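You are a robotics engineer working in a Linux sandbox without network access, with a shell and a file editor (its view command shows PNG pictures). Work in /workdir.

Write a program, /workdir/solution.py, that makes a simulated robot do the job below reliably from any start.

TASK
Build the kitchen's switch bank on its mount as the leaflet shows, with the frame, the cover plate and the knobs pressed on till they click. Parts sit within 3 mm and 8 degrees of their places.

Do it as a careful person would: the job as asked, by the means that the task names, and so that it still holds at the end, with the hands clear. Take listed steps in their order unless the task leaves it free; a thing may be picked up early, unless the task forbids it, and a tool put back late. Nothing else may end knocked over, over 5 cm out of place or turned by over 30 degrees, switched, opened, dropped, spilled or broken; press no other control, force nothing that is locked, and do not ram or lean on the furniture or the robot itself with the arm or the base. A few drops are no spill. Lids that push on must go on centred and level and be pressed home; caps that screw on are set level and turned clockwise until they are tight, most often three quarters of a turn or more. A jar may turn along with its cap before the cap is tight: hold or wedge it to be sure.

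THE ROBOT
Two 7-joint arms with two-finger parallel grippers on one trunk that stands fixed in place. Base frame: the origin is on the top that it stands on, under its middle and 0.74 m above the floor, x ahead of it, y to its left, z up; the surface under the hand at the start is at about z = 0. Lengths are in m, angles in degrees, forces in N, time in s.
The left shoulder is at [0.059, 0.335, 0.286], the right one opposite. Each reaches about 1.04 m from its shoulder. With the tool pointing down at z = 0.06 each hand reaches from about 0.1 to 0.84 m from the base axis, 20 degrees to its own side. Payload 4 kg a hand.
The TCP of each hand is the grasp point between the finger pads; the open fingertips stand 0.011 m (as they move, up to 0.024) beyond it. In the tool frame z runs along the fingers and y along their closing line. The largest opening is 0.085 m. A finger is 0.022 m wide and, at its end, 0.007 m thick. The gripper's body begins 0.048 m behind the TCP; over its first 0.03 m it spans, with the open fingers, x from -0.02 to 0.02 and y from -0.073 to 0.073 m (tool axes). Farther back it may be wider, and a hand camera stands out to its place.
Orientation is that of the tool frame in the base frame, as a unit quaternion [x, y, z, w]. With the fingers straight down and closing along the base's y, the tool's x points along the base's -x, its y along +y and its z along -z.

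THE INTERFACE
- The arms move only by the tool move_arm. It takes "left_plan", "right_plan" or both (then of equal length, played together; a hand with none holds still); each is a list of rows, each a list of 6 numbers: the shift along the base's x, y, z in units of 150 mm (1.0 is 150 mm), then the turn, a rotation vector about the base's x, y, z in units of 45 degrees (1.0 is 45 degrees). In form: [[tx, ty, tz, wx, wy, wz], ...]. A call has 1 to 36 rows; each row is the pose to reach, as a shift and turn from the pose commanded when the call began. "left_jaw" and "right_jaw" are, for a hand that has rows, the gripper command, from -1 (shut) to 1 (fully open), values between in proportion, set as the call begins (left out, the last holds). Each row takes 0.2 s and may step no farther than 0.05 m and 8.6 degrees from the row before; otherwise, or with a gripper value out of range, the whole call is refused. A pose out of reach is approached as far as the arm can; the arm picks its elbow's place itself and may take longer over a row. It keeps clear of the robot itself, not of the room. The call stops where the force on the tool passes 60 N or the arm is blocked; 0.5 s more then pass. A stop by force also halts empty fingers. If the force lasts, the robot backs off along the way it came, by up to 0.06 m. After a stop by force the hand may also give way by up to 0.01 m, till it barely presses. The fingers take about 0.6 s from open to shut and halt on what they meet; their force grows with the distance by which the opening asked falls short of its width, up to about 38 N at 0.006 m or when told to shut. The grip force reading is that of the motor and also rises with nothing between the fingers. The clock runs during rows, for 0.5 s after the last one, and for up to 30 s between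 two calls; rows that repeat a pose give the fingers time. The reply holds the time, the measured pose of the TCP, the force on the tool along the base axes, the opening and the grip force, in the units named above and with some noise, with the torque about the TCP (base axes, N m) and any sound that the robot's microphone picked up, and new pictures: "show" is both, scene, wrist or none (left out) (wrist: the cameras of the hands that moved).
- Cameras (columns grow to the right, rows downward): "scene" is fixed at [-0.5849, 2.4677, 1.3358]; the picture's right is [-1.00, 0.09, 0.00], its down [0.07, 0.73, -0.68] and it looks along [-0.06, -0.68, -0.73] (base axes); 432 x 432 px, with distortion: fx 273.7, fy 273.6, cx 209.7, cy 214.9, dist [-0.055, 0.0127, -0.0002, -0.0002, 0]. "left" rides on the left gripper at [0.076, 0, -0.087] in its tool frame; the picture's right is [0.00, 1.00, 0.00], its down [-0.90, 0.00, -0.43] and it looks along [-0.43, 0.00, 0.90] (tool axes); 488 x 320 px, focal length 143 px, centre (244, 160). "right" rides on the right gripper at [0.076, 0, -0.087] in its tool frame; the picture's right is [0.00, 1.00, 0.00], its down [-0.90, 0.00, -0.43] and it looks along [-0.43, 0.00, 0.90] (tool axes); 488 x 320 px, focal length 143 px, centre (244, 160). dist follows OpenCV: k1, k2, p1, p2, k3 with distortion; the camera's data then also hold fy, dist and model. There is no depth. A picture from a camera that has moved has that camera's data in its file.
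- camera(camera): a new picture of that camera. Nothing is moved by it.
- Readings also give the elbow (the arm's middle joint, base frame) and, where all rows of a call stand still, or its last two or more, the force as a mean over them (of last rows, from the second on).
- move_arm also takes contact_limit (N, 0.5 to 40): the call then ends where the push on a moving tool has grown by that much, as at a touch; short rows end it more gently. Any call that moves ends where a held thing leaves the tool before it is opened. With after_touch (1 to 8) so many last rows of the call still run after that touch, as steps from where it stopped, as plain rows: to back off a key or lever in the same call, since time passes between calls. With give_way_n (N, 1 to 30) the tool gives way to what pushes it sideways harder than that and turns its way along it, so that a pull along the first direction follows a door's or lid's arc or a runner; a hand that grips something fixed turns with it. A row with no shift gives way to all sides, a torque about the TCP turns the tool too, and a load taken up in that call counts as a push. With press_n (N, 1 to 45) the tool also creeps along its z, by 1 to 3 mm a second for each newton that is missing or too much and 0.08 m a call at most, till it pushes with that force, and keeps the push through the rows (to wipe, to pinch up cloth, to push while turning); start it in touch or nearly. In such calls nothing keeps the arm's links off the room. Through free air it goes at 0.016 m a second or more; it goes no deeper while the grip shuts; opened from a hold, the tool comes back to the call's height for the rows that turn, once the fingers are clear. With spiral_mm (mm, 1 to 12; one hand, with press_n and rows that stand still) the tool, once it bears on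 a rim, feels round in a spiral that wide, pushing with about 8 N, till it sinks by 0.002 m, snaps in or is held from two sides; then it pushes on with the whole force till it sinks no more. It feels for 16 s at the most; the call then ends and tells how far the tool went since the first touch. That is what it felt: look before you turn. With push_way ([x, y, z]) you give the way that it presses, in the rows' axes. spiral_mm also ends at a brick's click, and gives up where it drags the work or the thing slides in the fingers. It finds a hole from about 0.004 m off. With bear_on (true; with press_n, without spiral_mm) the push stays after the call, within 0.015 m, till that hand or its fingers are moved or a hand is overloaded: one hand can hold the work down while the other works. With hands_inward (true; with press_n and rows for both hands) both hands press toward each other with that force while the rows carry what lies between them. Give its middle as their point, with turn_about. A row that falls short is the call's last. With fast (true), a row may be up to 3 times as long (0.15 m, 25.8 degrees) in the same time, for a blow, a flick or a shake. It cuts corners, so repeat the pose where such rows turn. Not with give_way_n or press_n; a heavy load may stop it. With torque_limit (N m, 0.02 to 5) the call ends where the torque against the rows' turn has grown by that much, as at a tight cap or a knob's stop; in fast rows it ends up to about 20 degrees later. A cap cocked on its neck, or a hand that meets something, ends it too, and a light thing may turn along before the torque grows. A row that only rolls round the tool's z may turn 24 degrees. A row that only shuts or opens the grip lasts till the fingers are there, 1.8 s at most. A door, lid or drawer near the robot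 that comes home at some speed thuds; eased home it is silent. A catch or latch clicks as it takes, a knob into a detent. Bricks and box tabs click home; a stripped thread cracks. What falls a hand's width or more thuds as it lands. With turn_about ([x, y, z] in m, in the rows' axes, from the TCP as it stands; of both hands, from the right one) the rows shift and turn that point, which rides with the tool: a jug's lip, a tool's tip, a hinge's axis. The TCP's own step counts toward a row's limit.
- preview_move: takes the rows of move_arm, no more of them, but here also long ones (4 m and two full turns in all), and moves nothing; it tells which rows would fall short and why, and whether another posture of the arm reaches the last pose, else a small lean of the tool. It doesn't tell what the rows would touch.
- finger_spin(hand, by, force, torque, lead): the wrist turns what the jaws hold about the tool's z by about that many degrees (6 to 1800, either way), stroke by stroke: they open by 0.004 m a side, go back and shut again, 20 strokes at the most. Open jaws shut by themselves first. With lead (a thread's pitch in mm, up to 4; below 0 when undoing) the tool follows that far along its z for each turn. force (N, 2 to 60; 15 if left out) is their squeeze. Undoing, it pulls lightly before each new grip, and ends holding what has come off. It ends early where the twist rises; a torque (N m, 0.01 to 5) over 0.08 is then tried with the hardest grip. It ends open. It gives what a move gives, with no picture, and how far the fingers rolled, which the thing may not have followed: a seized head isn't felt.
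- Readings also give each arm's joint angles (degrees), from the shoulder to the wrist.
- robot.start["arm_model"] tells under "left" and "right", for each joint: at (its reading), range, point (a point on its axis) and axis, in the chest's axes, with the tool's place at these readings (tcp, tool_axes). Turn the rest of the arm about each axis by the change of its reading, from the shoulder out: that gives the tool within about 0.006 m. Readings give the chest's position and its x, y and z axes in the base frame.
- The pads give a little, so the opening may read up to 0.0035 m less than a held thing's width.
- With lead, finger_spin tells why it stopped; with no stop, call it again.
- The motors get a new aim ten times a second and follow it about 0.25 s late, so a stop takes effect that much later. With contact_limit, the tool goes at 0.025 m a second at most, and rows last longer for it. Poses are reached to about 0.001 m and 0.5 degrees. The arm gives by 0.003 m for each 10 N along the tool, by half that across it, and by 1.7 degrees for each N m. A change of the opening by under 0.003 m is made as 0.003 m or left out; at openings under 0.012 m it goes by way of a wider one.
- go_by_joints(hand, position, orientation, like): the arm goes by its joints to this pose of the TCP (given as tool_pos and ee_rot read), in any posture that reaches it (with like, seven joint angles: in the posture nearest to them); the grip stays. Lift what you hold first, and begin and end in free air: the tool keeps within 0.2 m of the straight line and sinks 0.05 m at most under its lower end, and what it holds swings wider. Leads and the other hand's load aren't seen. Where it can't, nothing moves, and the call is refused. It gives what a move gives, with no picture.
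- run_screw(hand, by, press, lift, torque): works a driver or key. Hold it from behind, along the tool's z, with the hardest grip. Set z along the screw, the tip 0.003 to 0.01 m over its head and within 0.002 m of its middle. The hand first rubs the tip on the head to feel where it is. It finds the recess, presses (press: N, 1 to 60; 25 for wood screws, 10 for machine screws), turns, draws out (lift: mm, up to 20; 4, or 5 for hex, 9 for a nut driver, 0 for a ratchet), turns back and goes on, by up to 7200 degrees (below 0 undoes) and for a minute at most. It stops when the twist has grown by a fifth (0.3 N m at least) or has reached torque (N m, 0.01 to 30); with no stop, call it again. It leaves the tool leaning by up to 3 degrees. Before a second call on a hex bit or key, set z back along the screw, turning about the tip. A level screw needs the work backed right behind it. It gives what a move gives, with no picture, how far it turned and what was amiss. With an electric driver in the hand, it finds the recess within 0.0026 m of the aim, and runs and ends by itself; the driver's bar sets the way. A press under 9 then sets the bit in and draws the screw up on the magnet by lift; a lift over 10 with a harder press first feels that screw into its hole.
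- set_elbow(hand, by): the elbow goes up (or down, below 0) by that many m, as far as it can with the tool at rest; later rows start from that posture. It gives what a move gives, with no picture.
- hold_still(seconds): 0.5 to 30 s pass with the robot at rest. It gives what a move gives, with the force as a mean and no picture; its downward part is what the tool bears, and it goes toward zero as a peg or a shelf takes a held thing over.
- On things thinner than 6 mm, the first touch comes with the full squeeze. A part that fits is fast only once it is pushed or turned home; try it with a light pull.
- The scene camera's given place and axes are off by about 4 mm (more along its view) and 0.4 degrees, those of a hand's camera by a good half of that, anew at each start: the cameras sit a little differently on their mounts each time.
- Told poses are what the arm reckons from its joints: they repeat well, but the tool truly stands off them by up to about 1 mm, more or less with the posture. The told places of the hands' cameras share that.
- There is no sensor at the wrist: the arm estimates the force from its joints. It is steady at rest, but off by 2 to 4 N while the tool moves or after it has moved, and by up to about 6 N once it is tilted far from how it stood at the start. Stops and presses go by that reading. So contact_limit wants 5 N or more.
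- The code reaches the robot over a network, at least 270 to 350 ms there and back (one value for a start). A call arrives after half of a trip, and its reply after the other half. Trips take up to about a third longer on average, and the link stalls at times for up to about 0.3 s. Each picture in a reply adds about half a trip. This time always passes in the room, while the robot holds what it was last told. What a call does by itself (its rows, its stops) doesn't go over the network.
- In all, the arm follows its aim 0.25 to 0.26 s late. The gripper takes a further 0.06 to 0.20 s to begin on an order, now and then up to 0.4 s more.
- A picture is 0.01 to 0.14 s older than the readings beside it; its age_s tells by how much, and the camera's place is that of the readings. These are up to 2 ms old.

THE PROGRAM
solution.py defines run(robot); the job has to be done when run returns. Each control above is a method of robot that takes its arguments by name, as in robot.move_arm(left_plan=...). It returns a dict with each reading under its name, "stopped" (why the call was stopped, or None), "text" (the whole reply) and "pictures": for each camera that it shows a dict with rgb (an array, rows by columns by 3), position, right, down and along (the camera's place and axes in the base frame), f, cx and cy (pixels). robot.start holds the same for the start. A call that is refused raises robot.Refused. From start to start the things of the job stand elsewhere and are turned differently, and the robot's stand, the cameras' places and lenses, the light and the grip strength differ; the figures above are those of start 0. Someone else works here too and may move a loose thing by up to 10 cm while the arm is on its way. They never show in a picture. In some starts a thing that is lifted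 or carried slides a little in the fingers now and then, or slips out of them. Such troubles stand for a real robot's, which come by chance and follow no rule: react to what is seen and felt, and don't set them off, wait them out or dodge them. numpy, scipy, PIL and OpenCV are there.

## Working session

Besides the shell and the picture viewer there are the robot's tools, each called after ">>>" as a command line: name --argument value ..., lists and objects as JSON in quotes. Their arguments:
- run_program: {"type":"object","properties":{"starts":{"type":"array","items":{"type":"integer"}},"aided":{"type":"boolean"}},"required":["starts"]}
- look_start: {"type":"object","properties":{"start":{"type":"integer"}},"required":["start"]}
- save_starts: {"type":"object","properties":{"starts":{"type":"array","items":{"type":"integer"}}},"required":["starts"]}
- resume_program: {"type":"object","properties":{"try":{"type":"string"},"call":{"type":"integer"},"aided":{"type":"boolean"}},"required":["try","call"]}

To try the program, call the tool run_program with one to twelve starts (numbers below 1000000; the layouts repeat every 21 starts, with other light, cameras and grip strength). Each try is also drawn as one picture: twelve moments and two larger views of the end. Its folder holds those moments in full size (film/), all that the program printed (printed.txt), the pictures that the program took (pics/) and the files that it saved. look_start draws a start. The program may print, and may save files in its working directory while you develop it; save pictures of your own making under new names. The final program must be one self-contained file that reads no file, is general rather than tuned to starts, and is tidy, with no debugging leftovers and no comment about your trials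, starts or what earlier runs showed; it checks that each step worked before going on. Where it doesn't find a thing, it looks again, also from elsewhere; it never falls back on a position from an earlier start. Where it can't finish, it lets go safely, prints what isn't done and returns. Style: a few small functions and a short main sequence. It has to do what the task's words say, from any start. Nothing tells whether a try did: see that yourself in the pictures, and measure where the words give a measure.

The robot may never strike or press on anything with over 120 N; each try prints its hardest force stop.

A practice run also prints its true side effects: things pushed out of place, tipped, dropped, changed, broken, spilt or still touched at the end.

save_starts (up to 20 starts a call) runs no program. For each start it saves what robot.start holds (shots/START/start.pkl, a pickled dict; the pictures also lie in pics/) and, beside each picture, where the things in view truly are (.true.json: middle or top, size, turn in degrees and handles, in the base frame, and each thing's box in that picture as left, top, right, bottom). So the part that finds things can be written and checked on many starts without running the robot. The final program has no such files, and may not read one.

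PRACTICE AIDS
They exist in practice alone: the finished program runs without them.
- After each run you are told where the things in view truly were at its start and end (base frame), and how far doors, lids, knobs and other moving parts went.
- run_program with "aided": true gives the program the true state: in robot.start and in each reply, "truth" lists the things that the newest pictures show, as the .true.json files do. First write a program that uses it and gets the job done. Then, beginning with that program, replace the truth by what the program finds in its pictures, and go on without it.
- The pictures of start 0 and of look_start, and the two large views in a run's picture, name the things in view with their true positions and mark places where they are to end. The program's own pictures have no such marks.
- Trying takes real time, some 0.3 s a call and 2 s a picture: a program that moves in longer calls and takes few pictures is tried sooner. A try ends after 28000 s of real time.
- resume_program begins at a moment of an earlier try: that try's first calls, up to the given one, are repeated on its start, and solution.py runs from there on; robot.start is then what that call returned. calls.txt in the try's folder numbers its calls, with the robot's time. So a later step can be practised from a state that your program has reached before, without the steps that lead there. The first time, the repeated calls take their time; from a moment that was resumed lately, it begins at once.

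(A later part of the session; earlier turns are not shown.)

>>> run_program --starts '[0,1,2,3,4,5,6,7,8,9]' --aided true

```text
start 0: the program ran to its end; ended at 59 s after 21 calls; force stops 0; side effects: none; picture: runs/007_start0/film.png
truly, at the start (base frame, m): dimmer module middle [0.307, 0.588, 0.022], turned 62.0 degrees; dimmer module middle [0.1, 0.471, 0.022], turned 28.0 degrees; dimmer module middle [0.307, 0.535, 0.022], turned -1.0 degrees; dimmer module middle [0.451, 0.556, 0.022], turned 30.0 degrees; white switch middle [0.388, 0.499, 0.019], turned -114.0 degrees; white switch middle [0.174, 0.331, 0.019], turned -66.0 degrees; red switch middle [0.428, 0.617, 0.019], turned 90.0 degrees; orange indicator middle [0.55, 0.613, 0.019], turned -31.0 degrees; grid frame middle [0.349, 0.322, 0.004], turned 97.0 degrees; cover plate middle [0.447, 0.337, 0.01], turned -90.0 degrees; dimmer knob middle [0.294, 0.057, 0.007], turned 70.0 degrees; dimmer knob middle [0.174, 0.256, 0.007], turned 104.0 degrees; dimmer knob middle [0.407, 0.115, 0.007], turned 90.0 degrees; dimmer knob middle [0.328, 0.141, 0.007], turned 17.0 degrees; wing nut middle [0.385, -0.055, 0.01], turned -90.0 degrees; blue dentil mould middle [0.265, -0.043, 0.01], turned 0.0 degrees
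truly, at the end (base frame, m): dimmer module middle [0.307, 0.588, 0.022], turned 62.0 degrees; dimmer module middle [0.1, 0.471, 0.022], turned 28.0 degrees; dimmer module middle [0.307, 0.535, 0.022], turned -1.0 degrees; dimmer module middle [0.451, 0.556, 0.022], turned 30.0 degrees; white switch middle [0.388, 0.499, 0.019], turned -114.0 degrees; white switch middle [0.174, 0.331, 0.019], turned -66.0 degrees; red switch middle [0.428, 0.617, 0.019], turned 90.0 degrees; grid frame middle [0.349, 0.322, 0.004], turned 97.0 degrees; cover plate middle [0.447, 0.337, 0.01], turned -90.0 degrees; dimmer knob middle [0.294, 0.057, 0.007], turned 70.0 degrees; dimmer knob middle [0.174, 0.256, 0.007], turned 104.0 degrees; dimmer knob middle [0.407, 0.115, 0.007], turned 90.0 degrees; dimmer knob middle [0.328, 0.141, 0.007], turned 17.0 degrees; switch leaflet middle [0.606, 0.35, 0.133], turned -92.0 degrees; clamp block middle [0.426, -0.495, 0.027], turned 0.0 degrees; end board middle [0.28, -0.504, 0.028], turned 0.0 degrees

start 1: the program ran to its end; ended at 69 s after 19 calls; force stops 0; side effects: none; picture: runs/007_start1/film.png
truly, at the start (base frame, m): dimmer module middle [0.227, 0.609, 0.022], turned -51.0 degrees; dimmer module middle [0.353, 0.697, 0.022], turned -97.0 degrees; dimmer module middle [0.326, 0.636, 0.022], turned -2.0 degrees; dimmer module middle [0.164, 0.586, 0.022], turned -125.0 degrees; white switch middle [0.289, 0.586, 0.019], turned -82.0 degrees; white switch middle [0.137, 0.443, 0.019], turned -18.0 degrees; red switch middle [0.388, 0.553, 0.019], turned -83.0 degrees; orange indicator middle [0.088, 0.529, 0.019], turned -47.0 degrees; grid frame middle [0.305, 0.394, 0.004], turned -91.0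 degrees; cover plate middle [0.41, 0.288, 0.01], turned 96.0 degrees; dimmer knob middle [0.187, 0.192, 0.007], turned 22.0 degrees; dimmer knob middle [0.333, 0.158, 0.007], turned 69.0 degrees; dimmer knob middle [0.279, 0.087, 0.007], turned 1.0 degrees; wing nut middle [0.335, -0.005, 0.01], turned -90.0 degrees; wing nut middle [0.335, -0.075, 0.01], turned -90.0 degrees; blue dentil mould middle [0.215, 0.007, 0.01], turned 0.0 degrees
truly, at the end (base frame, m): dimmer module middle [0.227, 0.609, 0.022], turned -51.0 degrees; dimmer module middle [0.353, 0.697, 0.022], turned -97.0 degrees; dimmer module middle [0.326, 0.636, 0.022], turned -2.0 degrees; dimmer module middle [0.164, 0.586, 0.022], turned -125.0 degrees; white switch middle [0.289, 0.586, 0.019], turned -82.0 degrees; white switch middle [0.137, 0.443, 0.019], turned -18.0 degrees; red switch middle [0.388, 0.553, 0.019], turned -83.0 degrees; orange indicator middle [0.088, 0.529, 0.019], turned -47.0 degrees; grid frame middle [0.305, 0.394, 0.004], turned -91.0 degrees; cover plate middle [0.41, 0.288, 0.01], turned 96.0 degrees; dimmer knob middle [0.083, 0.23, 0.007], turned 137.0 degrees; dimmer knob middle [0.187, 0.192, 0.007], turned 22.0 degrees; dimmer knob middle [0.333, 0.158, 0.007], turned 69.0 degrees; dimmer knob middle [0.279, 0.087, 0.007], turned 1.0 degrees; switch leaflet middle [0.565, 0.329, 0.133], turned -89.0 degrees; clamp block middle [0.376, -0.445, 0.027], turned 0.0 degrees

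start 2: the program ran to its end; ended at 58 s after 19 calls; force stops 0; side effects: none; picture: runs/007_start2/film.png
truly, at the start (base frame, m): dimmer module middle [0.297, 0.531, 0.022], turned -117.0 degrees; dimmer module middle [0.306, 0.392, 0.022], turned -83.0 degrees; dimmer module middle [0.508, 0.551, 0.022], turned -46.0 degrees; dimmer module middle [0.125, 0.25, 0.022], turned 0.0 degrees; white switch middle [0.192, 0.564, 0.019], turned -119.0 degrees; white switch middle [0.374, 0.483, 0.019], turned -46.0 degrees; red switch middle [0.306, 0.465, 0.019], turned -99.0 degrees; grid frame middle [0.306, 0.225, 0.004], turned -85.0 degrees; cover plate middle [0.404, 0.223, 0.01], turned -86.0 degrees; dimmer knob middle [0.285, 0.066, 0.007], turned 158.0 degrees; switch leaflet middle [0.573, 0.211, 0.133], turned -91.0 degrees; wing nut middle [0.335, -0.105, 0.01], turned -90.0 degrees; blue dentil mould middle [0.215, -0.093, 0.01], turned 0.0 degrees; wing nut middle [0.335, -0.175, 0.01], turned -90.0 degrees; pink bead mould middle [0.215, -0.173, 0.01], turned 0.0 degrees
truly, at the end (base frame, m): dimmer module middle [0.297, 0.531, 0.022], turned -117.0 degrees; dimmer module middle [0.306, 0.392, 0.022], turned -83.0 degrees; dimmer module middle [0.125, 0.25, 0.022], turned 0.0 degrees; white switch middle [0.192, 0.564, 0.019], turned -119.0 degrees; white switch middle [0.374, 0.483, 0.019], turned -46.0 degrees; orange indicator middle [0.101, 0.519, 0.019], turned -144.0 degrees; grid frame middle [0.306, 0.225, 0.004], turned -85.0 degrees; cover plate middle [0.404, 0.223, 0.01], turned -86.0 degrees; dimmer knob middle [0.084, 0.016, 0.007], turned 115.0 degrees; dimmer knob middle [0.285, 0.066, 0.007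], turned 158.0 degrees; dimmer knob middle [0.06, 0.205, 0.007], turned 133.0 degrees; dimmer knob middle [0.101, 0.143, 0.007], turned -97.0 degrees; switch leaflet middle [0.573, 0.211, 0.133], turned -91.0 degrees; long board middle [0.367, -0.365, 0.031], turned -90.0 degrees; long board middle [0.407, -0.365, 0.031], turned -90.0 degrees; long board middle [0.447, -0.365, 0.031], turned -90.0 degrees

start 3: the program ran to its end; ended at 60 s after 21 calls; force stops 0; side effects: none; picture: runs/007_start3/film.png
truly, at the start (base frame, m): dimmer module middle [0.086, 0.741, 0.022], turned -55.0 degrees; dimmer module middle [0.14, 0.68, 0.022], turned 11.0 degrees; dimmer module middle [0.185, 0.58, 0.022], turned 22.0 degrees; dimmer module middle [0.39, 0.766, 0.022], turned 150.0 degrees; white switch middle [0.327, 0.647, 0.019], turned 53.0 degrees; white switch middle [0.222, 0.669, 0.019], turned 132.0 degrees; red switch middle [0.446, 0.72, 0.019], turned -131.0 degrees; orange indicator middle [0.327, 0.717, 0.019], turned 97.0 degrees; grid frame middle [0.353, 0.455, 0.004], turned -99.0 degrees; cover plate middle [0.448, 0.51, 0.01], turned -89.0 degrees; dimmer knob middle [0.475, 0.257, 0.007], turned 90.0 degrees; dimmer knob middle [0.137, 0.488, 0.007], turned -47.0 degrees; dimmer knob middle [0.217, 0.226, 0.007], turned 57.0 degrees; dimmer knob middle [0.147, 0.3, 0.007], turned -162.0 degrees; wing nut middle [0.385, 0.025, 0.01], turned -90.0 degrees; wing nut middle [0.385, 0.095, 0.01], turned -90.0 degrees
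truly, at the end (base frame, m): dimmer module middle [0.086, 0.741, 0.022], turned -55.0 degrees; dimmer module middle [0.14, 0.68, 0.022], turned 11.0 degrees; dimmer module middle [0.185, 0.58, 0.022], turned 22.0 degrees; dimmer module middle [0.39, 0.766, 0.022], turned 150.0 degrees; white switch middle [0.327, 0.647, 0.019], turned 53.0 degrees; white switch middle [0.222, 0.669, 0.019], turned 132.0 degrees; red switch middle [0.446, 0.72, 0.019], turned -131.0 degrees; orange indicator middle [0.327, 0.717, 0.019], turned 97.0 degrees; grid frame middle [0.353, 0.455, 0.004], turned -99.0 degrees; cover plate middle [0.448, 0.51, 0.01], turned -89.0 degrees; dimmer knob middle [0.475, 0.257, 0.007], turned 90.0 degrees; dimmer knob middle [0.137, 0.488, 0.007], turned -47.0 degrees; dimmer knob middle [0.217, 0.226, 0.007], turned 57.0 degrees; switch leaflet middle [0.606, 0.503, 0.133], turned -92.0 degrees; clamp block middle [0.426, -0.407, 0.027], turned 0.0 degrees; end board middle [0.28, -0.396, 0.028], turned 0.0 degrees

start 4: the program ran to its end; ended at 54 s after 20 calls; force stops 0; side effects: none; picture: runs/007_start4/film.png
truly, at the start (base frame, m): dimmer module middle [0.015, 0.572, 0.022], turned -76.0 degrees; dimmer module middle [0.104, 0.632, 0.022], turned -51.0 degrees; dimmer module middle [0.105, 0.699, 0.022], turned 173.0 degrees; dimmer module middle [0.2, 0.677, 0.022], turned 57.0 degrees; white switch middle [0.386, 0.709, 0.019], turned -104.0 degrees; white switch middle [0.241, 0.757, 0.019], turned -159.0 degrees; red switch middle [0.307, 0.691, 0.019], turned -127.0 degrees; orange indicator middle [0.441, 0.744, 0.019], turned -169.0 degrees; grid frame middle [0.295, 0.414, 0.004], turned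 92.0 degrees; cover plate middle [0.39, 0.465, 0.01], turned -93.0 degrees; dimmer knob middle [0.277, 0.219, 0.007], turned -151.0 degrees; dimmer knob middle [0.186, 0.32, 0.007], turned -170.0 degrees; dimmer knob middle [0.14, 0.234, 0.007], turned 37.0 degrees; dimmer knob middle [0.142, 0.415, 0.007], turned -134.0 degrees; wing nut middle [0.335, 0.025, 0.01], turned -90.0 degrees; wing nut middle [0.335, 0.095, 0.01], turned -90.0 degrees
truly, at the end (base frame, m): dimmer module middle [0.104, 0.632, 0.022], turned -51.0 degrees; dimmer module middle [0.105, 0.699, 0.022], turned 173.0 degrees; dimmer module middle [0.2, 0.677, 0.022], turned 57.0 degrees; white switch middle [0.386, 0.709, 0.019], turned -104.0 degrees; white switch middle [0.241, 0.757, 0.019], turned -159.0 degrees; red switch middle [0.307, 0.691, 0.019], turned -127.0 degrees; orange indicator middle [0.441, 0.744, 0.019], turned -169.0 degrees; grid frame middle [0.295, 0.414, 0.004], turned 92.0 degrees; cover plate middle [0.39, 0.465, 0.01], turned -93.0 degrees; dimmer knob middle [0.277, 0.219, 0.007], turned -151.0 degrees; dimmer knob middle [0.186, 0.32, 0.007], turned -170.0 degrees; dimmer knob middle [0.14, 0.234, 0.007], turned 37.0 degrees; dimmer knob middle [0.142, 0.415, 0.007], turned -134.0 degrees; switch leaflet middle [0.547, 0.459, 0.133], turned -93.0 degrees; clamp block middle [0.376, -0.407, 0.027], turned 0.0 degrees; clamp block middle [0.376, -0.345, 0.027], turned 0.0 degrees

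start 5: the program ran to its end; ended at 60 s after 23 calls; force stops 0; side effects: none; picture: runs/007_start5/film.png
truly, at the start (base frame, m): dimmer module middle [0.07, 0.572, 0.022], turned 169.0 degrees; dimmer module middle [0.162, 0.641, 0.022], turned -14.0 degrees; dimmer module middle [0.423, 0.614, 0.022], turned -116.0 degrees; dimmer module middle [0.443, 0.559, 0.022], turned -157.0 degrees; white switch middle [0.152, 0.31, 0.019], turned -85.0 degrees; white switch middle [0.081, 0.437, 0.019], turned -1.0 degrees; red switch middle [0.262, 0.637, 0.019], turned -67.0 degrees; orange indicator middle [0.343, 0.574, 0.019], turned -91.0 degrees; grid frame middle [0.339, 0.389, 0.004], turned -90.0 degrees; cover plate middle [0.441, 0.381, 0.01], turned -93.0 degrees; dimmer knob middle [0.414, 0.13, 0.007], turned -165.0 degrees; dimmer knob middle [0.485, 0.159, 0.007], turned -14.0 degrees; dimmer knob middle [0.234, 0.182, 0.007], turned -146.0 degrees; dimmer knob middle [0.176, 0.196, 0.007], turned -63.0 degrees; wing nut middle [0.385, -0.005, 0.01], turned -90.0 degrees; blue dentil mould middle [0.265, 0.007, 0.01], turned 0.0 degrees
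truly, at the end (base frame, m): dimmer module middle [0.07, 0.572, 0.022], turned 169.0 degrees; dimmer module middle [0.162, 0.641, 0.022], turned -14.0 degrees; dimmer module middle [0.443, 0.559, 0.022], turned -157.0 degrees; white switch middle [0.152, 0.31, 0.019], turned -85.0 degrees; red switch middle [0.262, 0.637, 0.019], turned -67.0 degrees; orange indicator middle [0.343, 0.574, 0.019], turned -91.0 degrees; grid frame middle [0.339, 0.389, 0.004], turned -90.0 degrees; cover plate middle [0.441, 0.381, 0.01], turned -93.0 degrees; dimmer knob middle [0.414, 0.13, 0.007], turned -165.0 degrees; dimmer knob middle [0.485, 0.159, 0.007], turned -14.0 degrees; dimmer knob middle [0.234, 0.182, 0.007], turned -146.0 degrees; dimmer knob middle [0.176, 0.196, 0.007], turned -63.0 degrees; switch leaflet middle [0.605, 0.455, 0.133], turned -88.0 degrees; clamp block middle [0.426, -0.445, 0.027], turned 0.0 degrees; end board middle [0.28, -0.454, 0.028], turned 0.0 degrees; clamp block middle [0.426, -0.507, 0.027], turned 0.0 degrees

start 6: the program ran to its end; ended at 70 s after 21 calls; force stops 0; side effects: none; picture: runs/007_start6/film.png
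truly, at the start (base frame, m): dimmer module middle [0.324, 0.789, 0.022], turned 90.0 degrees; dimmer module middle [0.436, 0.832, 0.022], turned 70.0 degrees; dimmer module middle [0.387, 0.699, 0.022], turned 139.0 degrees; dimmer module middle [0.325, 0.63, 0.022], turned -174.0 degrees; white switch middle [0.396, 0.753, 0.019], turned 86.0 degrees; white switch middle [0.189, 0.713, 0.019], turned 56.0 degrees; red switch middle [0.071, 0.598, 0.019], turned -138.0 degrees; orange indicator middle [0.462, 0.621, 0.019], turned 165.0 degrees; grid frame middle [0.386, 0.517, 0.004], turned -91.0 degrees; cover plate middle [0.464, 0.459, 0.01], turned -92.0 degrees; dimmer knob middle [0.163, 0.389, 0.007], turned -49.0 degrees; dimmer knob middle [0.308, 0.276, 0.007], turned -123.0 degrees; dimmer knob middle [0.269, 0.328, 0.007], turned -153.0 degrees; dimmer knob middle [0.147, 0.64, 0.007], turned -88.0 degrees; wing nut middle [0.385, 0.075, 0.01], turned -90.0 degrees; long board middle [0.417, -0.115, 0.031], turned -90.0 degrees
truly, at the end (base frame, m): dimmer module middle [0.324, 0.789, 0.022], turned 90.0 degrees; dimmer module middle [0.436, 0.832, 0.022], turned 70.0 degrees; dimmer module middle [0.387, 0.699, 0.022], turned 139.0 degrees; dimmer module middle [0.325, 0.63, 0.022], turned -174.0 degrees; white switch middle [0.396, 0.753, 0.019], turned 86.0 degrees; white switch middle [0.189, 0.713, 0.019], turned 56.0 degrees; orange indicator middle [0.462, 0.621, 0.019], turned 165.0 degrees; grid frame middle [0.386, 0.517, 0.004], turned -91.0 degrees; cover plate middle [0.464, 0.459, 0.01], turned -92.0 degrees; dimmer knob middle [0.163, 0.389, 0.007], turned -49.0 degrees; dimmer knob middle [0.308, 0.276, 0.007], turned -123.0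 degrees; dimmer knob middle [0.269, 0.328, 0.007], turned -153.0 degrees; dimmer knob middle [0.147, 0.64, 0.007], turned -88.0 degrees; switch leaflet middle [0.624, 0.54, 0.133], turned -90.0 degrees; clamp block middle [0.426, -0.357, 0.027], turned 0.0 degrees; end board middle [0.28, -0.346, 0.028], turned 0.0 degrees

start 7: the program ran to its end; ended at 58 s after 21 calls; force stops 0; side effects: none; picture: runs/007_start7/film.png
truly, at the start (base frame, m): dimmer module middle [0.363, 0.683, 0.022], turned 61.0 degrees; dimmer module middle [0.177, 0.545, 0.022], turned 42.0 degrees; dimmer module middle [0.281, 0.649, 0.022], turned -43.0 degrees; dimmer module middle [0.45, 0.699, 0.022], turned -36.0 degrees; white switch middle [0.119, 0.606, 0.019], turned -44.0 degrees; white switch middle [0.389, 0.618, 0.019], turned -36.0 degrees; red switch middle [0.396, 0.739, 0.019], turned -80.0 degrees; orange indicator middle [0.053, 0.541, 0.019], turned 153.0 degrees; grid frame middle [0.349, 0.456, 0.004], turned -95.0 degrees; cover plate middle [0.448, 0.428, 0.01], turned -98.0 degrees; dimmer knob middle [0.142, 0.43, 0.007], turned -95.0 degrees; dimmer knob middle [0.151, 0.207, 0.007], turned -179.0 degrees; dimmer knob middle [0.284, 0.232, 0.007], turned 5.0 degrees; dimmer knob middle [0.403, 0.18, 0.007], turned -54.0 degrees; wing nut middle [0.385, 0.045, 0.01], turned -90.0 degrees; wing nut middle [0.385, -0.025, 0.01], turned -90.0 degrees
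truly, at the end (base frame, m): dimmer module middle [0.177, 0.545, 0.022], turned 42.0 degrees; dimmer module middle [0.281, 0.649, 0.022], turned -43.0 degrees; dimmer module middle [0.45, 0.699, 0.022], turned -36.0 degrees; white switch middle [0.119, 0.606, 0.019], turned -44.0 degrees; white switch middle [0.389, 0.618, 0.019], turned -36.0 degrees; red switch middle [0.396, 0.739, 0.019], turned -80.0 degrees; orange indicator middle [0.053, 0.541, 0.019], turned 153.0 degrees; grid frame middle [0.349, 0.456, 0.004], turned -95.0 degrees; cover plate middle [0.448, 0.428, 0.01], turned -98.0 degrees; dimmer knob middle [0.142, 0.43, 0.007], turned -95.0 degrees; dimmer knob middle [0.151, 0.207, 0.007], turned -179.0 degrees; dimmer knob middle [0.284, 0.232, 0.007], turned 5.0 degrees; dimmer knob middle [0.403, 0.18, 0.007], turned -54.0 degrees; switch leaflet middle [0.618, 0.426, 0.133], turned -88.0 degrees; clamp block middle [0.426, -0.395, 0.027], turned 0.0 degrees; clamp block middle [0.426, -0.457, 0.027], turned 0.0 degrees

start 8: the program ran to its end; ended at 72 s after 21 calls; force stops 0; side effects: none; picture: runs/007_start8/film.png
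truly, at the start (base frame, m): dimmer module middle [0.106, 0.632, 0.022], turned -168.0 degrees; dimmer module middle [0.283, 0.781, 0.022], turned -103.0 degrees; dimmer module middle [0.344, 0.614, 0.022], turned 137.0 degrees; dimmer module middle [0.139, 0.71, 0.022], turned -3.0 degrees; white switch middle [0.377, 0.818, 0.019], turned -41.0 degrees; white switch middle [0.183, 0.594, 0.019], turned 21.0 degrees; red switch middle [0.362, 0.733, 0.019], turned 81.0 degrees; orange indicator middle [0.206, 0.785, 0.019], turned -111.0 degrees; grid frame middle [0.335, 0.444, 0.004], turned -94.0 degrees; cover plate middle [0.433, 0.529, 0.01], turned -88.0 degrees; dimmer knob middle [0.259, 0.216, 0.007], turned 57.0 degrees; dimmer knob middle [0.469, 0.356, 0.007], turned 23.0 degrees; dimmer knob middle [0.464, 0.314, 0.007], turned -5.0 degrees; dimmer knob middle [0.099, 0.52, 0.007], turned -32.0 degrees; wing nut middle [0.385, 0.075, 0.01], turned -90.0 degrees; wing nut middle [0.385, 0.145, 0.01], turned -90.0 degrees
truly, at the end (base frame, m): dimmer module middle [0.283, 0.781, 0.022], turned -103.0 degrees; dimmer module middle [0.344, 0.614, 0.022], turned 137.0 degrees; white switch middle [0.377, 0.818, 0.019], turned -41.0 degrees; white switch middle [0.183, 0.594, 0.019], turned 21.0 degrees; red switch middle [0.362, 0.733, 0.019], turned 81.0 degrees; orange indicator middle [0.206, 0.785, 0.019], turned -111.0 degrees; grid frame middle [0.335, 0.444, 0.004], turned -94.0 degrees; cover plate middle [0.433, 0.529, 0.01], turned -88.0 degrees; dimmer knob middle [0.259, 0.216, 0.007], turned 57.0 degrees; dimmer knob middle [0.469, 0.356, 0.007], turned 23.0 degrees; dimmer knob middle [0.464, 0.314, 0.007], turned -5.0 degrees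; dimmer knob middle [0.099, 0.52, 0.007], turned -32.0 degrees; switch leaflet middle [0.606, 0.515, 0.133], turned -91.0 degrees; clamp block middle [0.426, -0.357, 0.027], turned 0.0 degrees; end board middle [0.28, -0.346, 0.028], turned 0.0 degrees; clamp block middle [0.426, -0.295, 0.027], turned 0.0 degrees

start 9: the program ran to its end; ended at 57 s after 23 calls; force stops 0; side effects: none; picture: runs/007_start9/film.png
truly, at the start (base frame, m): dimmer module middle [0.419, 0.589, 0.022], turned 161.0 degrees; dimmer module middle [0.138, 0.259, 0.022], turned 134.0 degrees; white switch middle [0.388, 0.536, 0.019], turned -161.0 degrees; white switch middle [0.23, 0.591, 0.019], turned 39.0 degrees; red switch middle [0.537, 0.563, 0.019], turned 48.0 degrees; orange indicator middle [0.318, 0.52, 0.019], turned 41.0 degrees; grid frame middle [0.372, 0.326, 0.004], turned -100.0 degrees; cover plate middle [0.466, 0.347, 0.01], turned -89.0 degrees; dimmer knob middle [0.428, 0.132, 0.007], turned -102.0 degrees; dimmer knob middle [0.188, 0.404, 0.007], turned 166.0 degrees; dimmer knob middle [0.171, 0.162, 0.007], turned 52.0 degrees; dimmer knob middle [0.478, 0.159, 0.007], turned 100.0 degrees; wing nut middle [0.385, -0.055, 0.01], turned -90.0 degrees; blue dentil mould middle [0.265, -0.043, 0.01], turned 0.0 degrees; wing nut middle [0.385, -0.125, 0.01], turned -90.0 degrees; pink bead mould middle [0.265, -0.123, 0.01], turned 0.0 degrees
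truly, at the end (base frame, m): dimmer module middle [0.126, 0.604, 0.022], turned 141.0 degrees; dimmer module middle [0.11, 0.412, 0.022], turned -91.0 degrees; dimmer module middle [0.138, 0.259, 0.022], turned 134.0 degrees; white switch middle [0.23, 0.591, 0.019], turned 39.0 degrees; orange indicator middle [0.318, 0.52, 0.019], turned 41.0 degrees; grid frame middle [0.372, 0.326, 0.004], turned -100.0 degrees; cover plate middle [0.466, 0.347, 0.01], turned -89.0 degrees; dimmer knob middle [0.428, 0.132, 0.007], turned -102.0 degrees; dimmer knob middle [0.188, 0.404, 0.007], turned 166.0 degrees; dimmer knob middle [0.171, 0.162, 0.007], turned 52.0 degrees; dimmer knob middle [0.478, 0.159, 0.007], turned 100.0 degrees; switch leaflet middle [0.62, 0.302, 0.133], turned -90.0 degrees; clamp block middle [0.426, -0.495, 0.027], turned 0.0 degrees; end board middle [0.28, -0.504, 0.028], turned 0.0 degrees; long board middle [0.417, -0.315, 0.031], turned -90.0 degrees; long board middle [0.457, -0.315, 0.031], turned -90.0 degrees
```

```bash
cd /workdir; ls; cat src/1_shapes.py; cat src/2_arm.py
```

```text
base.py
dev.py
devfit.py
exp_survey.py
geo.py
k1.py
lib.py
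m1.pk
m1.py
m2.py
mont.py
pics
pk.py
runs
shots
solution.py
src
start0
truth.py
v
"""Build the kitchen's switch bank: frame, modules, cover plate and knobs, with the left hand and its camera.

Poses are 4 x 4 matrices in the base frame; lengths are in m unless a name or a docstring says mm.
"""
from dataclasses import dataclass
from functools import lru_cache
from itertools import product

import cv2
import numpy as np
from numpy.linalg import inv, norm
from scipy.optimize import least_squares
from scipy.spatial.transform import Rotation as Rot

MM = 1e-3
PITCH = 26 * MM


class Trouble(Exception):
    """A step did not work."""


# ---------------------------------------------------------------- poses and shapes

def pose(xyz=(0, 0, 0), yaw=0.0, pitch=0.0, roll=0.0):
    return rigid(xyz, Rot.from_euler("ZYX", [yaw, pitch, roll], degrees=True))


def rigid(xyz, rot):
    out = np.eye(4)
    out[:3, :3], out[:3, 3] = rot.as_matrix(), xyz
    return out


def twist(six):
    return rigid(six[:3], Rot.from_rotvec(six[3:]))


def turn_of(at):
    return Rot.from_matrix(at[..., :3, :3])


def yaw_of(at):
    return np.degrees(np.arctan2(at[1, 0], at[0, 0]))


def moved(at, points):
    return points @ np.swapaxes(at[..., :3, :3], -1, -2) + at[..., None, :3, 3]


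def raised(at, by):
    return pose((0, 0, by)) @ at


def apart(a, b):
    return norm(a[:3, 3] - b[:3, 3])


@dataclass
class Box:
    """A box with its edges rounded by a radius."""
    at: np.ndarray
    half: np.ndarray
    radius: float = 0.0

    def put(self, at):
        return Box(at @ self.at, self.half, self.radius)

    def local(self, points):
        return (points - self.at[:3, 3]) @ self.at[:3, :3]

    def distance(self, points):
        d = np.abs(self.local(points)) - self.half
        return norm(np.maximum(d, 0), axis=-1) + np.minimum(d.max(-1), 0) - self.radius

    def hides(self, points, eye, margin):
        start = self.local(points)
        ray = self.local(eye) - start + 1e-12
        half = self.half + self.radius + margin
        a, b = (-half - start) / ray, (half - start) / ray
        return np.minimum(np.maximum(a, b).min(-1), 1) > np.maximum(np.minimum(a, b).max(-1), 0)

    def skin(self, step):
        ticks = [np.linspace(-h, h, int(np.ceil(2 * h / step)) + 1) for h in self.half]
        grid = np.array(list(product(*ticks)))
        points = moved(self.at, grid[(np.abs(grid) >= self.half - 1e-9).any(1)])
        return np.c_[points, np.full(len(points), self.radius)]


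def block(wide, long, low, high, x=0, y=0, radius=0):
    """A box from sizes in mm."""
    return Box(pose(np.array([x, y, (low + high) / 2]) * MM), np.array([wide, long, high - low]) * MM / 2, radius * MM)


def edge(a, b, face1, face2, smooth=False):
    """Samples of an edge given in mm: point, direction, the normals of its two faces, and if it shows only as a silhouette."""
    a, b = np.array(a, float), np.array(b, float)
    length = norm(b - a)
    count = max(1, round(length / (2.5 if length < 60 else 4)))
    points = a + (np.arange(count)[:, None] + 0.5) / count * (b - a)
    return np.c_[points * MM, np.tile([*(b - a) / length, *face1, *face2, smooth], (count, 1))]


def oblong(wide, long, x=0, y=0):
    return np.array([(-1, -1), (1, -1), (1, 1), (-1, 1)]) * (wide / 2, long / 2) + (x, y)


def ring(radius, x=0, y=0):
    angle = np.linspace(0, 2 * np.pi, 24 if radius > 5 else 10, endpoint=False)
    return radius / np.cos(np.pi / len(angle)) * np.c_[np.cos(angle), np.sin(angle)] + (x, y)


def mark(outline, z):
    """The edges of a figure on a face that looks up."""
    return np.vstack([edge((*a, z), (*b, z), (0, 0, 1), (0, 0, 1)) for a, b in zip(outline, np.roll(outline, -1, 0))])


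def prism(outline, low, high):
    following = np.roll(outline, -1, 0)
    sides = [(b[1] - a[1], a[0] - b[0], 0) / norm(b - a) for a, b in zip(outline, following)]
    edges = []
    for i, (a, b) in enumerate(zip(outline, following)):
        edges += [edge((*a, high), (*b, high), sides[i], (0, 0, 1)), edge((*a, low), (*b, low), sides[i], (0, 0, -1)),
                  edge((*a, low), (*a, high), sides[i], sides[i - 1], len(outline) > 4)]
    return np.vstack(edges)


@dataclass
class Shape:
    """What a kind of thing looks like, with its origin under its middle and its length along y."""
    edges: np.ndarray
    boxes: list


def make_shapes():
    slots = (np.arange(8) - 3.5) * PITCH / MM
    module = [prism(oblong(21.6, 27.6), 1, 23), prism(oblong(24, 32), 23, 31)]
    module_boxes = [block(21.6, 27.6, 0, 23), block(24, 32, 23, 31)]
    switch = Shape(np.vstack(module + [prism(oblong(18, 24), 31, 37)]), module_boxes + [block(18, 24, 31, 38)])
    return {
        "mount": Shape(np.vstack([mark(oblong(104, 292), 40), mark(oblong(38, 214), 40),
                                  edge((-52, 132, 40), (52, 132, 40), (0, 0, 1), (0, 0, 1))]
                                 + [mark(ring(3.2, x, y), 40) for x in (-41, 41) for y in (-134, 122)]),
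                       [block(104, 292, 0, 40), block(14, 24, 8, 26, y=156), block(4, 4, 40, 50, y=114), block(4, 4, 40, 50, y=-114)]),
        "frame": Shape(np.vstack([mark(oblong(48, 244), 8)] + [mark(oblong(29, 23, y=y), 8) for y in slots]
                                 + [mark(ring(3.4, y=y), 8) for y in (-114, 114)]), [block(48, 244, 0, 8)]),
        "cover": Shape(np.vstack([prism(oblong(57, 253), 0, 21)] + [mark(oblong(25.3, 19.4, y=y), 21) for y in slots[:4]]
                                 + [mark(ring(3.8, y=y), 21) for y in slots[4:]]), [block(57, 253, 0, 21)]),
        "dimmer": Shape(np.vstack(module + [prism(ring(2.9), 31, 43)]), module_boxes + [block(4.4, 4.4, 31, 44)]),
        "white": switch, "red": switch, "orange": switch,
        "knob": Shape(prism(ring(10.5), 0, 13.3), [block(19.4, 8, 0, 13.5), block(8, 19.4, 0, 13.5), block(14.8, 14.8, 0, 13.5)]),
    }


SHAPES = make_shapes()


@dataclass(eq=False)
class Thing:
    kind: str
    at: np.ndarray

    @property
    def boxes(self):
        return [box.put(self.at) for box in SHAPES[self.kind].boxes]


def boxes_of(things):
    return [box for thing in things for box in thing.boxes]


def fingertip(opening):
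    """How far the fingertips stand beyond the TCP."""
    return np.sqrt(0.0575 ** 2 - (opening / 2 - 0.0057) ** 2) - 0.033


def hand_boxes(opening):
    """The fingers with their links, the palm, the camera and the wrist, in the tool frame."""
    def link(a, b, wide):
        (y, z), (dy, dz) = np.add(a, b) / 2, np.subtract(b, a)
        return Box(pose((0, y * MM, z * MM), roll=np.degrees(np.arctan2(dz, dy))), np.array([wide / 2, np.hypot(dy, dz) / 2 + 4, 6]) * MM)

    h, tip = opening / 2 / MM, fingertip(opening) / MM
    inner, outer = (h + 7.5, tip - 45), (h + 25.5, tip - 51)
    finger = [block(22, 7.5, tip - 38, tip, y=h + 3.75), block(16, 6, tip - 40, tip - 7, y=h + 10.5),
              link(inner, outer, 27), link((13, -77), inner, 37), link(outer, (61, -62 - h * 0.6), 22)]
    return finger + [box.put(pose(yaw=180)) for box in finger] + [
        block(30, 70, -105, -51), block(22, 32, -126, -87, x=-46), block(32, 34, -118, -85, x=81),
        block(42, 92, -166, -134, x=56), block(0, 0, -200, -125, radius=39), block(0, 0, -315, -200, radius=48)]


@lru_cache
def hand_points(opening_mm):
    return np.vstack([box.skin(0.012 if box.half.min() < 0.01 else 0.02) for box in hand_boxes(opening_mm * MM)])


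def clearance(tools, points, obstacles):
    """For each pose of the tool, the least gap between its points (x, y, z, radius) and the obstacles."""
    world = moved(np.asarray(tools), points[:, :3])
    low, high = world.min((0, 1)) - 0.1, world.max((0, 1)) + 0.1
    gap = np.full(len(world), 0.05)
    for box in obstacles:
        if (np.abs(box.at[:3, 3] - (low + high) / 2) < (high - low) / 2 + np.abs(box.at[:3, :3]) @ box.half).all():
            gap = np.minimum(gap, (box.distance(world) - points[:, 3]).min(1))
    return gap


# ---------------------------------------------------------------- the left arm

SHOULDER = np.array([0.06, 0.33, 0.286])
UPPER_ARM, FOREARM, WRIST = 0.4208, 0.3143, 0.3096
JOINT_END = np.array([175, 126, 175, 145, 175, 117, 175])
ROBOT_BOXES = [block(0, 0, 0, 230, 60, 330, 48), block(0, 0, 230, 300, 60, 330, 66), block(0, 0, 0, 150, radius=85),
               block(0, 0, 0, 1000, radius=40)]
TABLE = block(3000, 3000, -100, 0)


def tool_pose(xyz, yaw, lean):
    """Fingers down, closing on a level line; the wrist leans toward yaw, which tips the camera over the work."""
    return pose(xyz, yaw, 180 + lean)


def forward(joints):
    q = np.atleast_2d(joints) * [-1, 1, 1, 1, 1, 1, 1] + [0, 0, 0, 0, 0, 0, 180]
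    upper = Rot.from_euler("ZYZ", q[:, :3], degrees=True)
    lower = upper * Rot.from_euler("y", q[:, 3:4], degrees=True)
    tool = lower * Rot.from_euler("ZYZ", q[:, 4:], degrees=True)
    out = np.tile(np.eye(4), (len(q), 1, 1))
    out[:, :3, :3] = tool.as_matrix()
    out[:, :3, 3] = SHOULDER + upper.apply([0, 0, UPPER_ARM]) + lower.apply([0, 0, FOREARM]) + tool.apply([0, 0, WRIST])
    return out


def postures(tool):
    """Joint angles with the elbow up that reach this pose, and how awkward each set is."""
    wrist = tool[:3, 3] - WRIST * tool[:3, 2] - SHOULDER
    span = norm(wrist)
    if not 0.251 < span < 0.715:
        return np.zeros((0, 7)), np.zeros(0)
    elbow = np.arccos((span ** 2 - UPPER_ARM ** 2 - FOREARM ** 2) / (2 * UPPER_ARM * FOREARM))
    rise = np.arccos((span ** 2 + UPPER_ARM ** 2 - FOREARM ** 2) / (2 * UPPER_ARM * span))
    swivel = np.radians(np.arange(-50, 51, 10))
    upper = (Rot.from_rotvec(swivel[:, None] * wrist / span)
             * Rot.from_euler("ZY", [np.arctan2(wrist[1], wrist[0]), np.arccos(wrist[2] / span) - rise + 1e-5]))
    hand = (upper * Rot.from_euler("y", elbow)).inv() * turn_of(tool) * Rot.from_euler("z", np.pi)
    q = np.degrees(np.c_[upper.as_euler("ZYZ") * [-1, 1, 1], np.full(len(swivel), elbow), hand.as_euler("ZYZ")])
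    q = (np.vstack([q, q * [1, 1, 1, 1, 1, -1, 1] + [0, 0, 0, 0, 180, 0, 180]]) + 180) % 360 - 180
    room = np.delete(JOINT_END - np.abs(q), 3, 1)
    cramped = np.c_[35 - room, 28 - np.abs(q[:, 5])].clip(0)
    cost = (np.tile(swivel, 2) / 0.7) ** 2 + (cramped ** 2).sum(1) / 150
    return q[room.min(1) > 8], cost[room.min(1) > 8]


def posture_for(tool, near, weight=1 / 60):
    """The best posture for this pose, coming from the posture near, and its cost."""
    q, cost = postures(tool)
    if not len(q):
        return None, np.inf
    cost = cost + weight * norm(q - near, axis=1)
    return q[cost.argmin()], cost.min()


def joint_line(a, b):
    return forward(np.linspace(a, b, int(np.abs(b - a).max() / 3) + 3))


def legs(a, b):
    """Split a move by the joints till each piece stays near the straight line."""
    path = joint_line(a, b)[:, :3, 3]
    off = path - np.linspace(path[0], path[-1], len(path))
    if norm(off, axis=1).max() < 0.12 and path[:, 2].min() > path[[0, -1], 2].min() - 0.03:
        return [b]
    return legs(a, (a + b) / 2) + legs((a + b) / 2, b)


class Hand:
    """The left hand: where it is, where it was told to be, and what it holds."""

    def __init__(self, robot):
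        self.robot = robot
        self.load = None
        self.camera_error = np.zeros(6)
        self.note(robot.start)
        self.aim = self.at

    def note(self, reply):
        self.reply = reply
        self.at = rigid(reply["left_tool_pos"], Rot.from_quat(reply["left_ee_rot"]))
        self.joints = np.array(reply["left_joint angles"])
        self.opening = reply["left_grip_width"]

    def move(self, *targets, opening=None, step=0.03, rest=0, **options):
        """Go straight through these poses; tells whether the move ran to its end."""
        rows, last = [], np.zeros(6)
        for target in targets:
            row = np.r_[target[:3, 3] - self.aim[:3, 3], (turn_of(target) * turn_of(self.aim).inv()).as_rotvec(degrees=True)]
            count = int(max(norm((row - last)[:3]) / step, norm((row - last)[3:]) / 7)) + 1
            rows += np.linspace(last, row, count + 1)[1:].tolist()
            last = row
        rows = np.array(rows + rows[-1:] * rest) / [0.15, 0.15, 0.15, 45, 45, 45]
        if opening is not None:
            options["left_jaw"] = float(np.clip(opening / 0.0425 - 1, -1, 1))
        self.note(self.robot.move_arm(left_plan=rows.tolist(), **options))
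        done = not self.reply["stopped"] and "out of reach" not in self.reply["text"]
        self.aim = targets[-1] if done and "press_n" not in options else self.at
        return done

    def grip(self, opening):
        self.move(self.aim, opening=opening, rest=3)

    def points(self):
        held = [box.skin(0.015) for box in self.load.boxes] if self.load else []
        return np.vstack([hand_points(round(self.opening / MM))] + held)

    def routes(self, goal, obstacles):
        """Ways by the joints to the posture goal that keep clear of the obstacles, the lowest first."""
        points, ends = self.points(), np.array([self.joints, goal])
        gap = min(0.015, clearance(forward(ends), points, obstacles).min() - 0.003)
        for lift in (0, 0.03, 0.06, 0.1, 0.15, 0.2, 0.26):
            level = forward(ends)[:, 2, 3].min() + lift
            vias = [posture_for(raised(at, level - at[2, 3]), q, 1 / 5)[0] if at[2, 3] < level - 0.005 else q
                    for at, q in zip(forward(ends), ends)]
            if all(q is not None for q in vias):
                route = [ends[0], *vias, goal]
                pieces = [(a, b) for a, b in zip(route, route[1:]) if np.abs(a - b).max() > 1e-6]
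                if all(clearance(joint_line(a, b), points, obstacles).min() > gap for a, b in pieces):
                    yield [q for a, b in pieces for q in legs(a, b)]

    def travel(self, target, obstacles, goal=None):
        """Go to a pose in free air by the joints."""
        goal = posture_for(target, self.joints)[0] if goal is None else goal
        for _ in range(3 if goal is not None else 0):
            for route in self.routes(goal, obstacles):
                start = self.joints
                try:
                    for q, at in zip(route, [*forward(route)[:-1], target]):
                        self.go_by_joints(at, q)
                    return
                except self.robot.Refused:
                    if start is not self.joints:
                        break
            else:
                break
        raise Trouble("no clear way for the arm")

    def go_by_joints(self, at, q):
        self.note(self.robot.go_by_joints(hand="left", position=at[:3, 3].tolist(),
                                          orientation=turn_of(at).as_quat().tolist(), like=q.tolist()))
        self.aim = self.at if self.reply["stopped"] else at
        if self.reply["stopped"]:
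            self.move(raised(self.at, 0.03))
            raise Trouble("the arm was stopped on its way")

    def look(self):
        self.move(self.aim, show="wrist")
        return View(self.reply["pictures"]["left"], self.at, self.opening, self.camera_error)


def park_right_arm(robot):
    start = np.array(robot.start["right_tool_pos"])
    rows = np.vstack([np.linspace(start, [start[0], start[1], 0.38], 6), np.linspace([start[0], start[1], 0.38], [0.36, -0.42, 0.38], 16)])
    robot.move_arm(right_plan=np.c_[(rows - start) / 0.15, np.zeros((len(rows), 3))].tolist())
```

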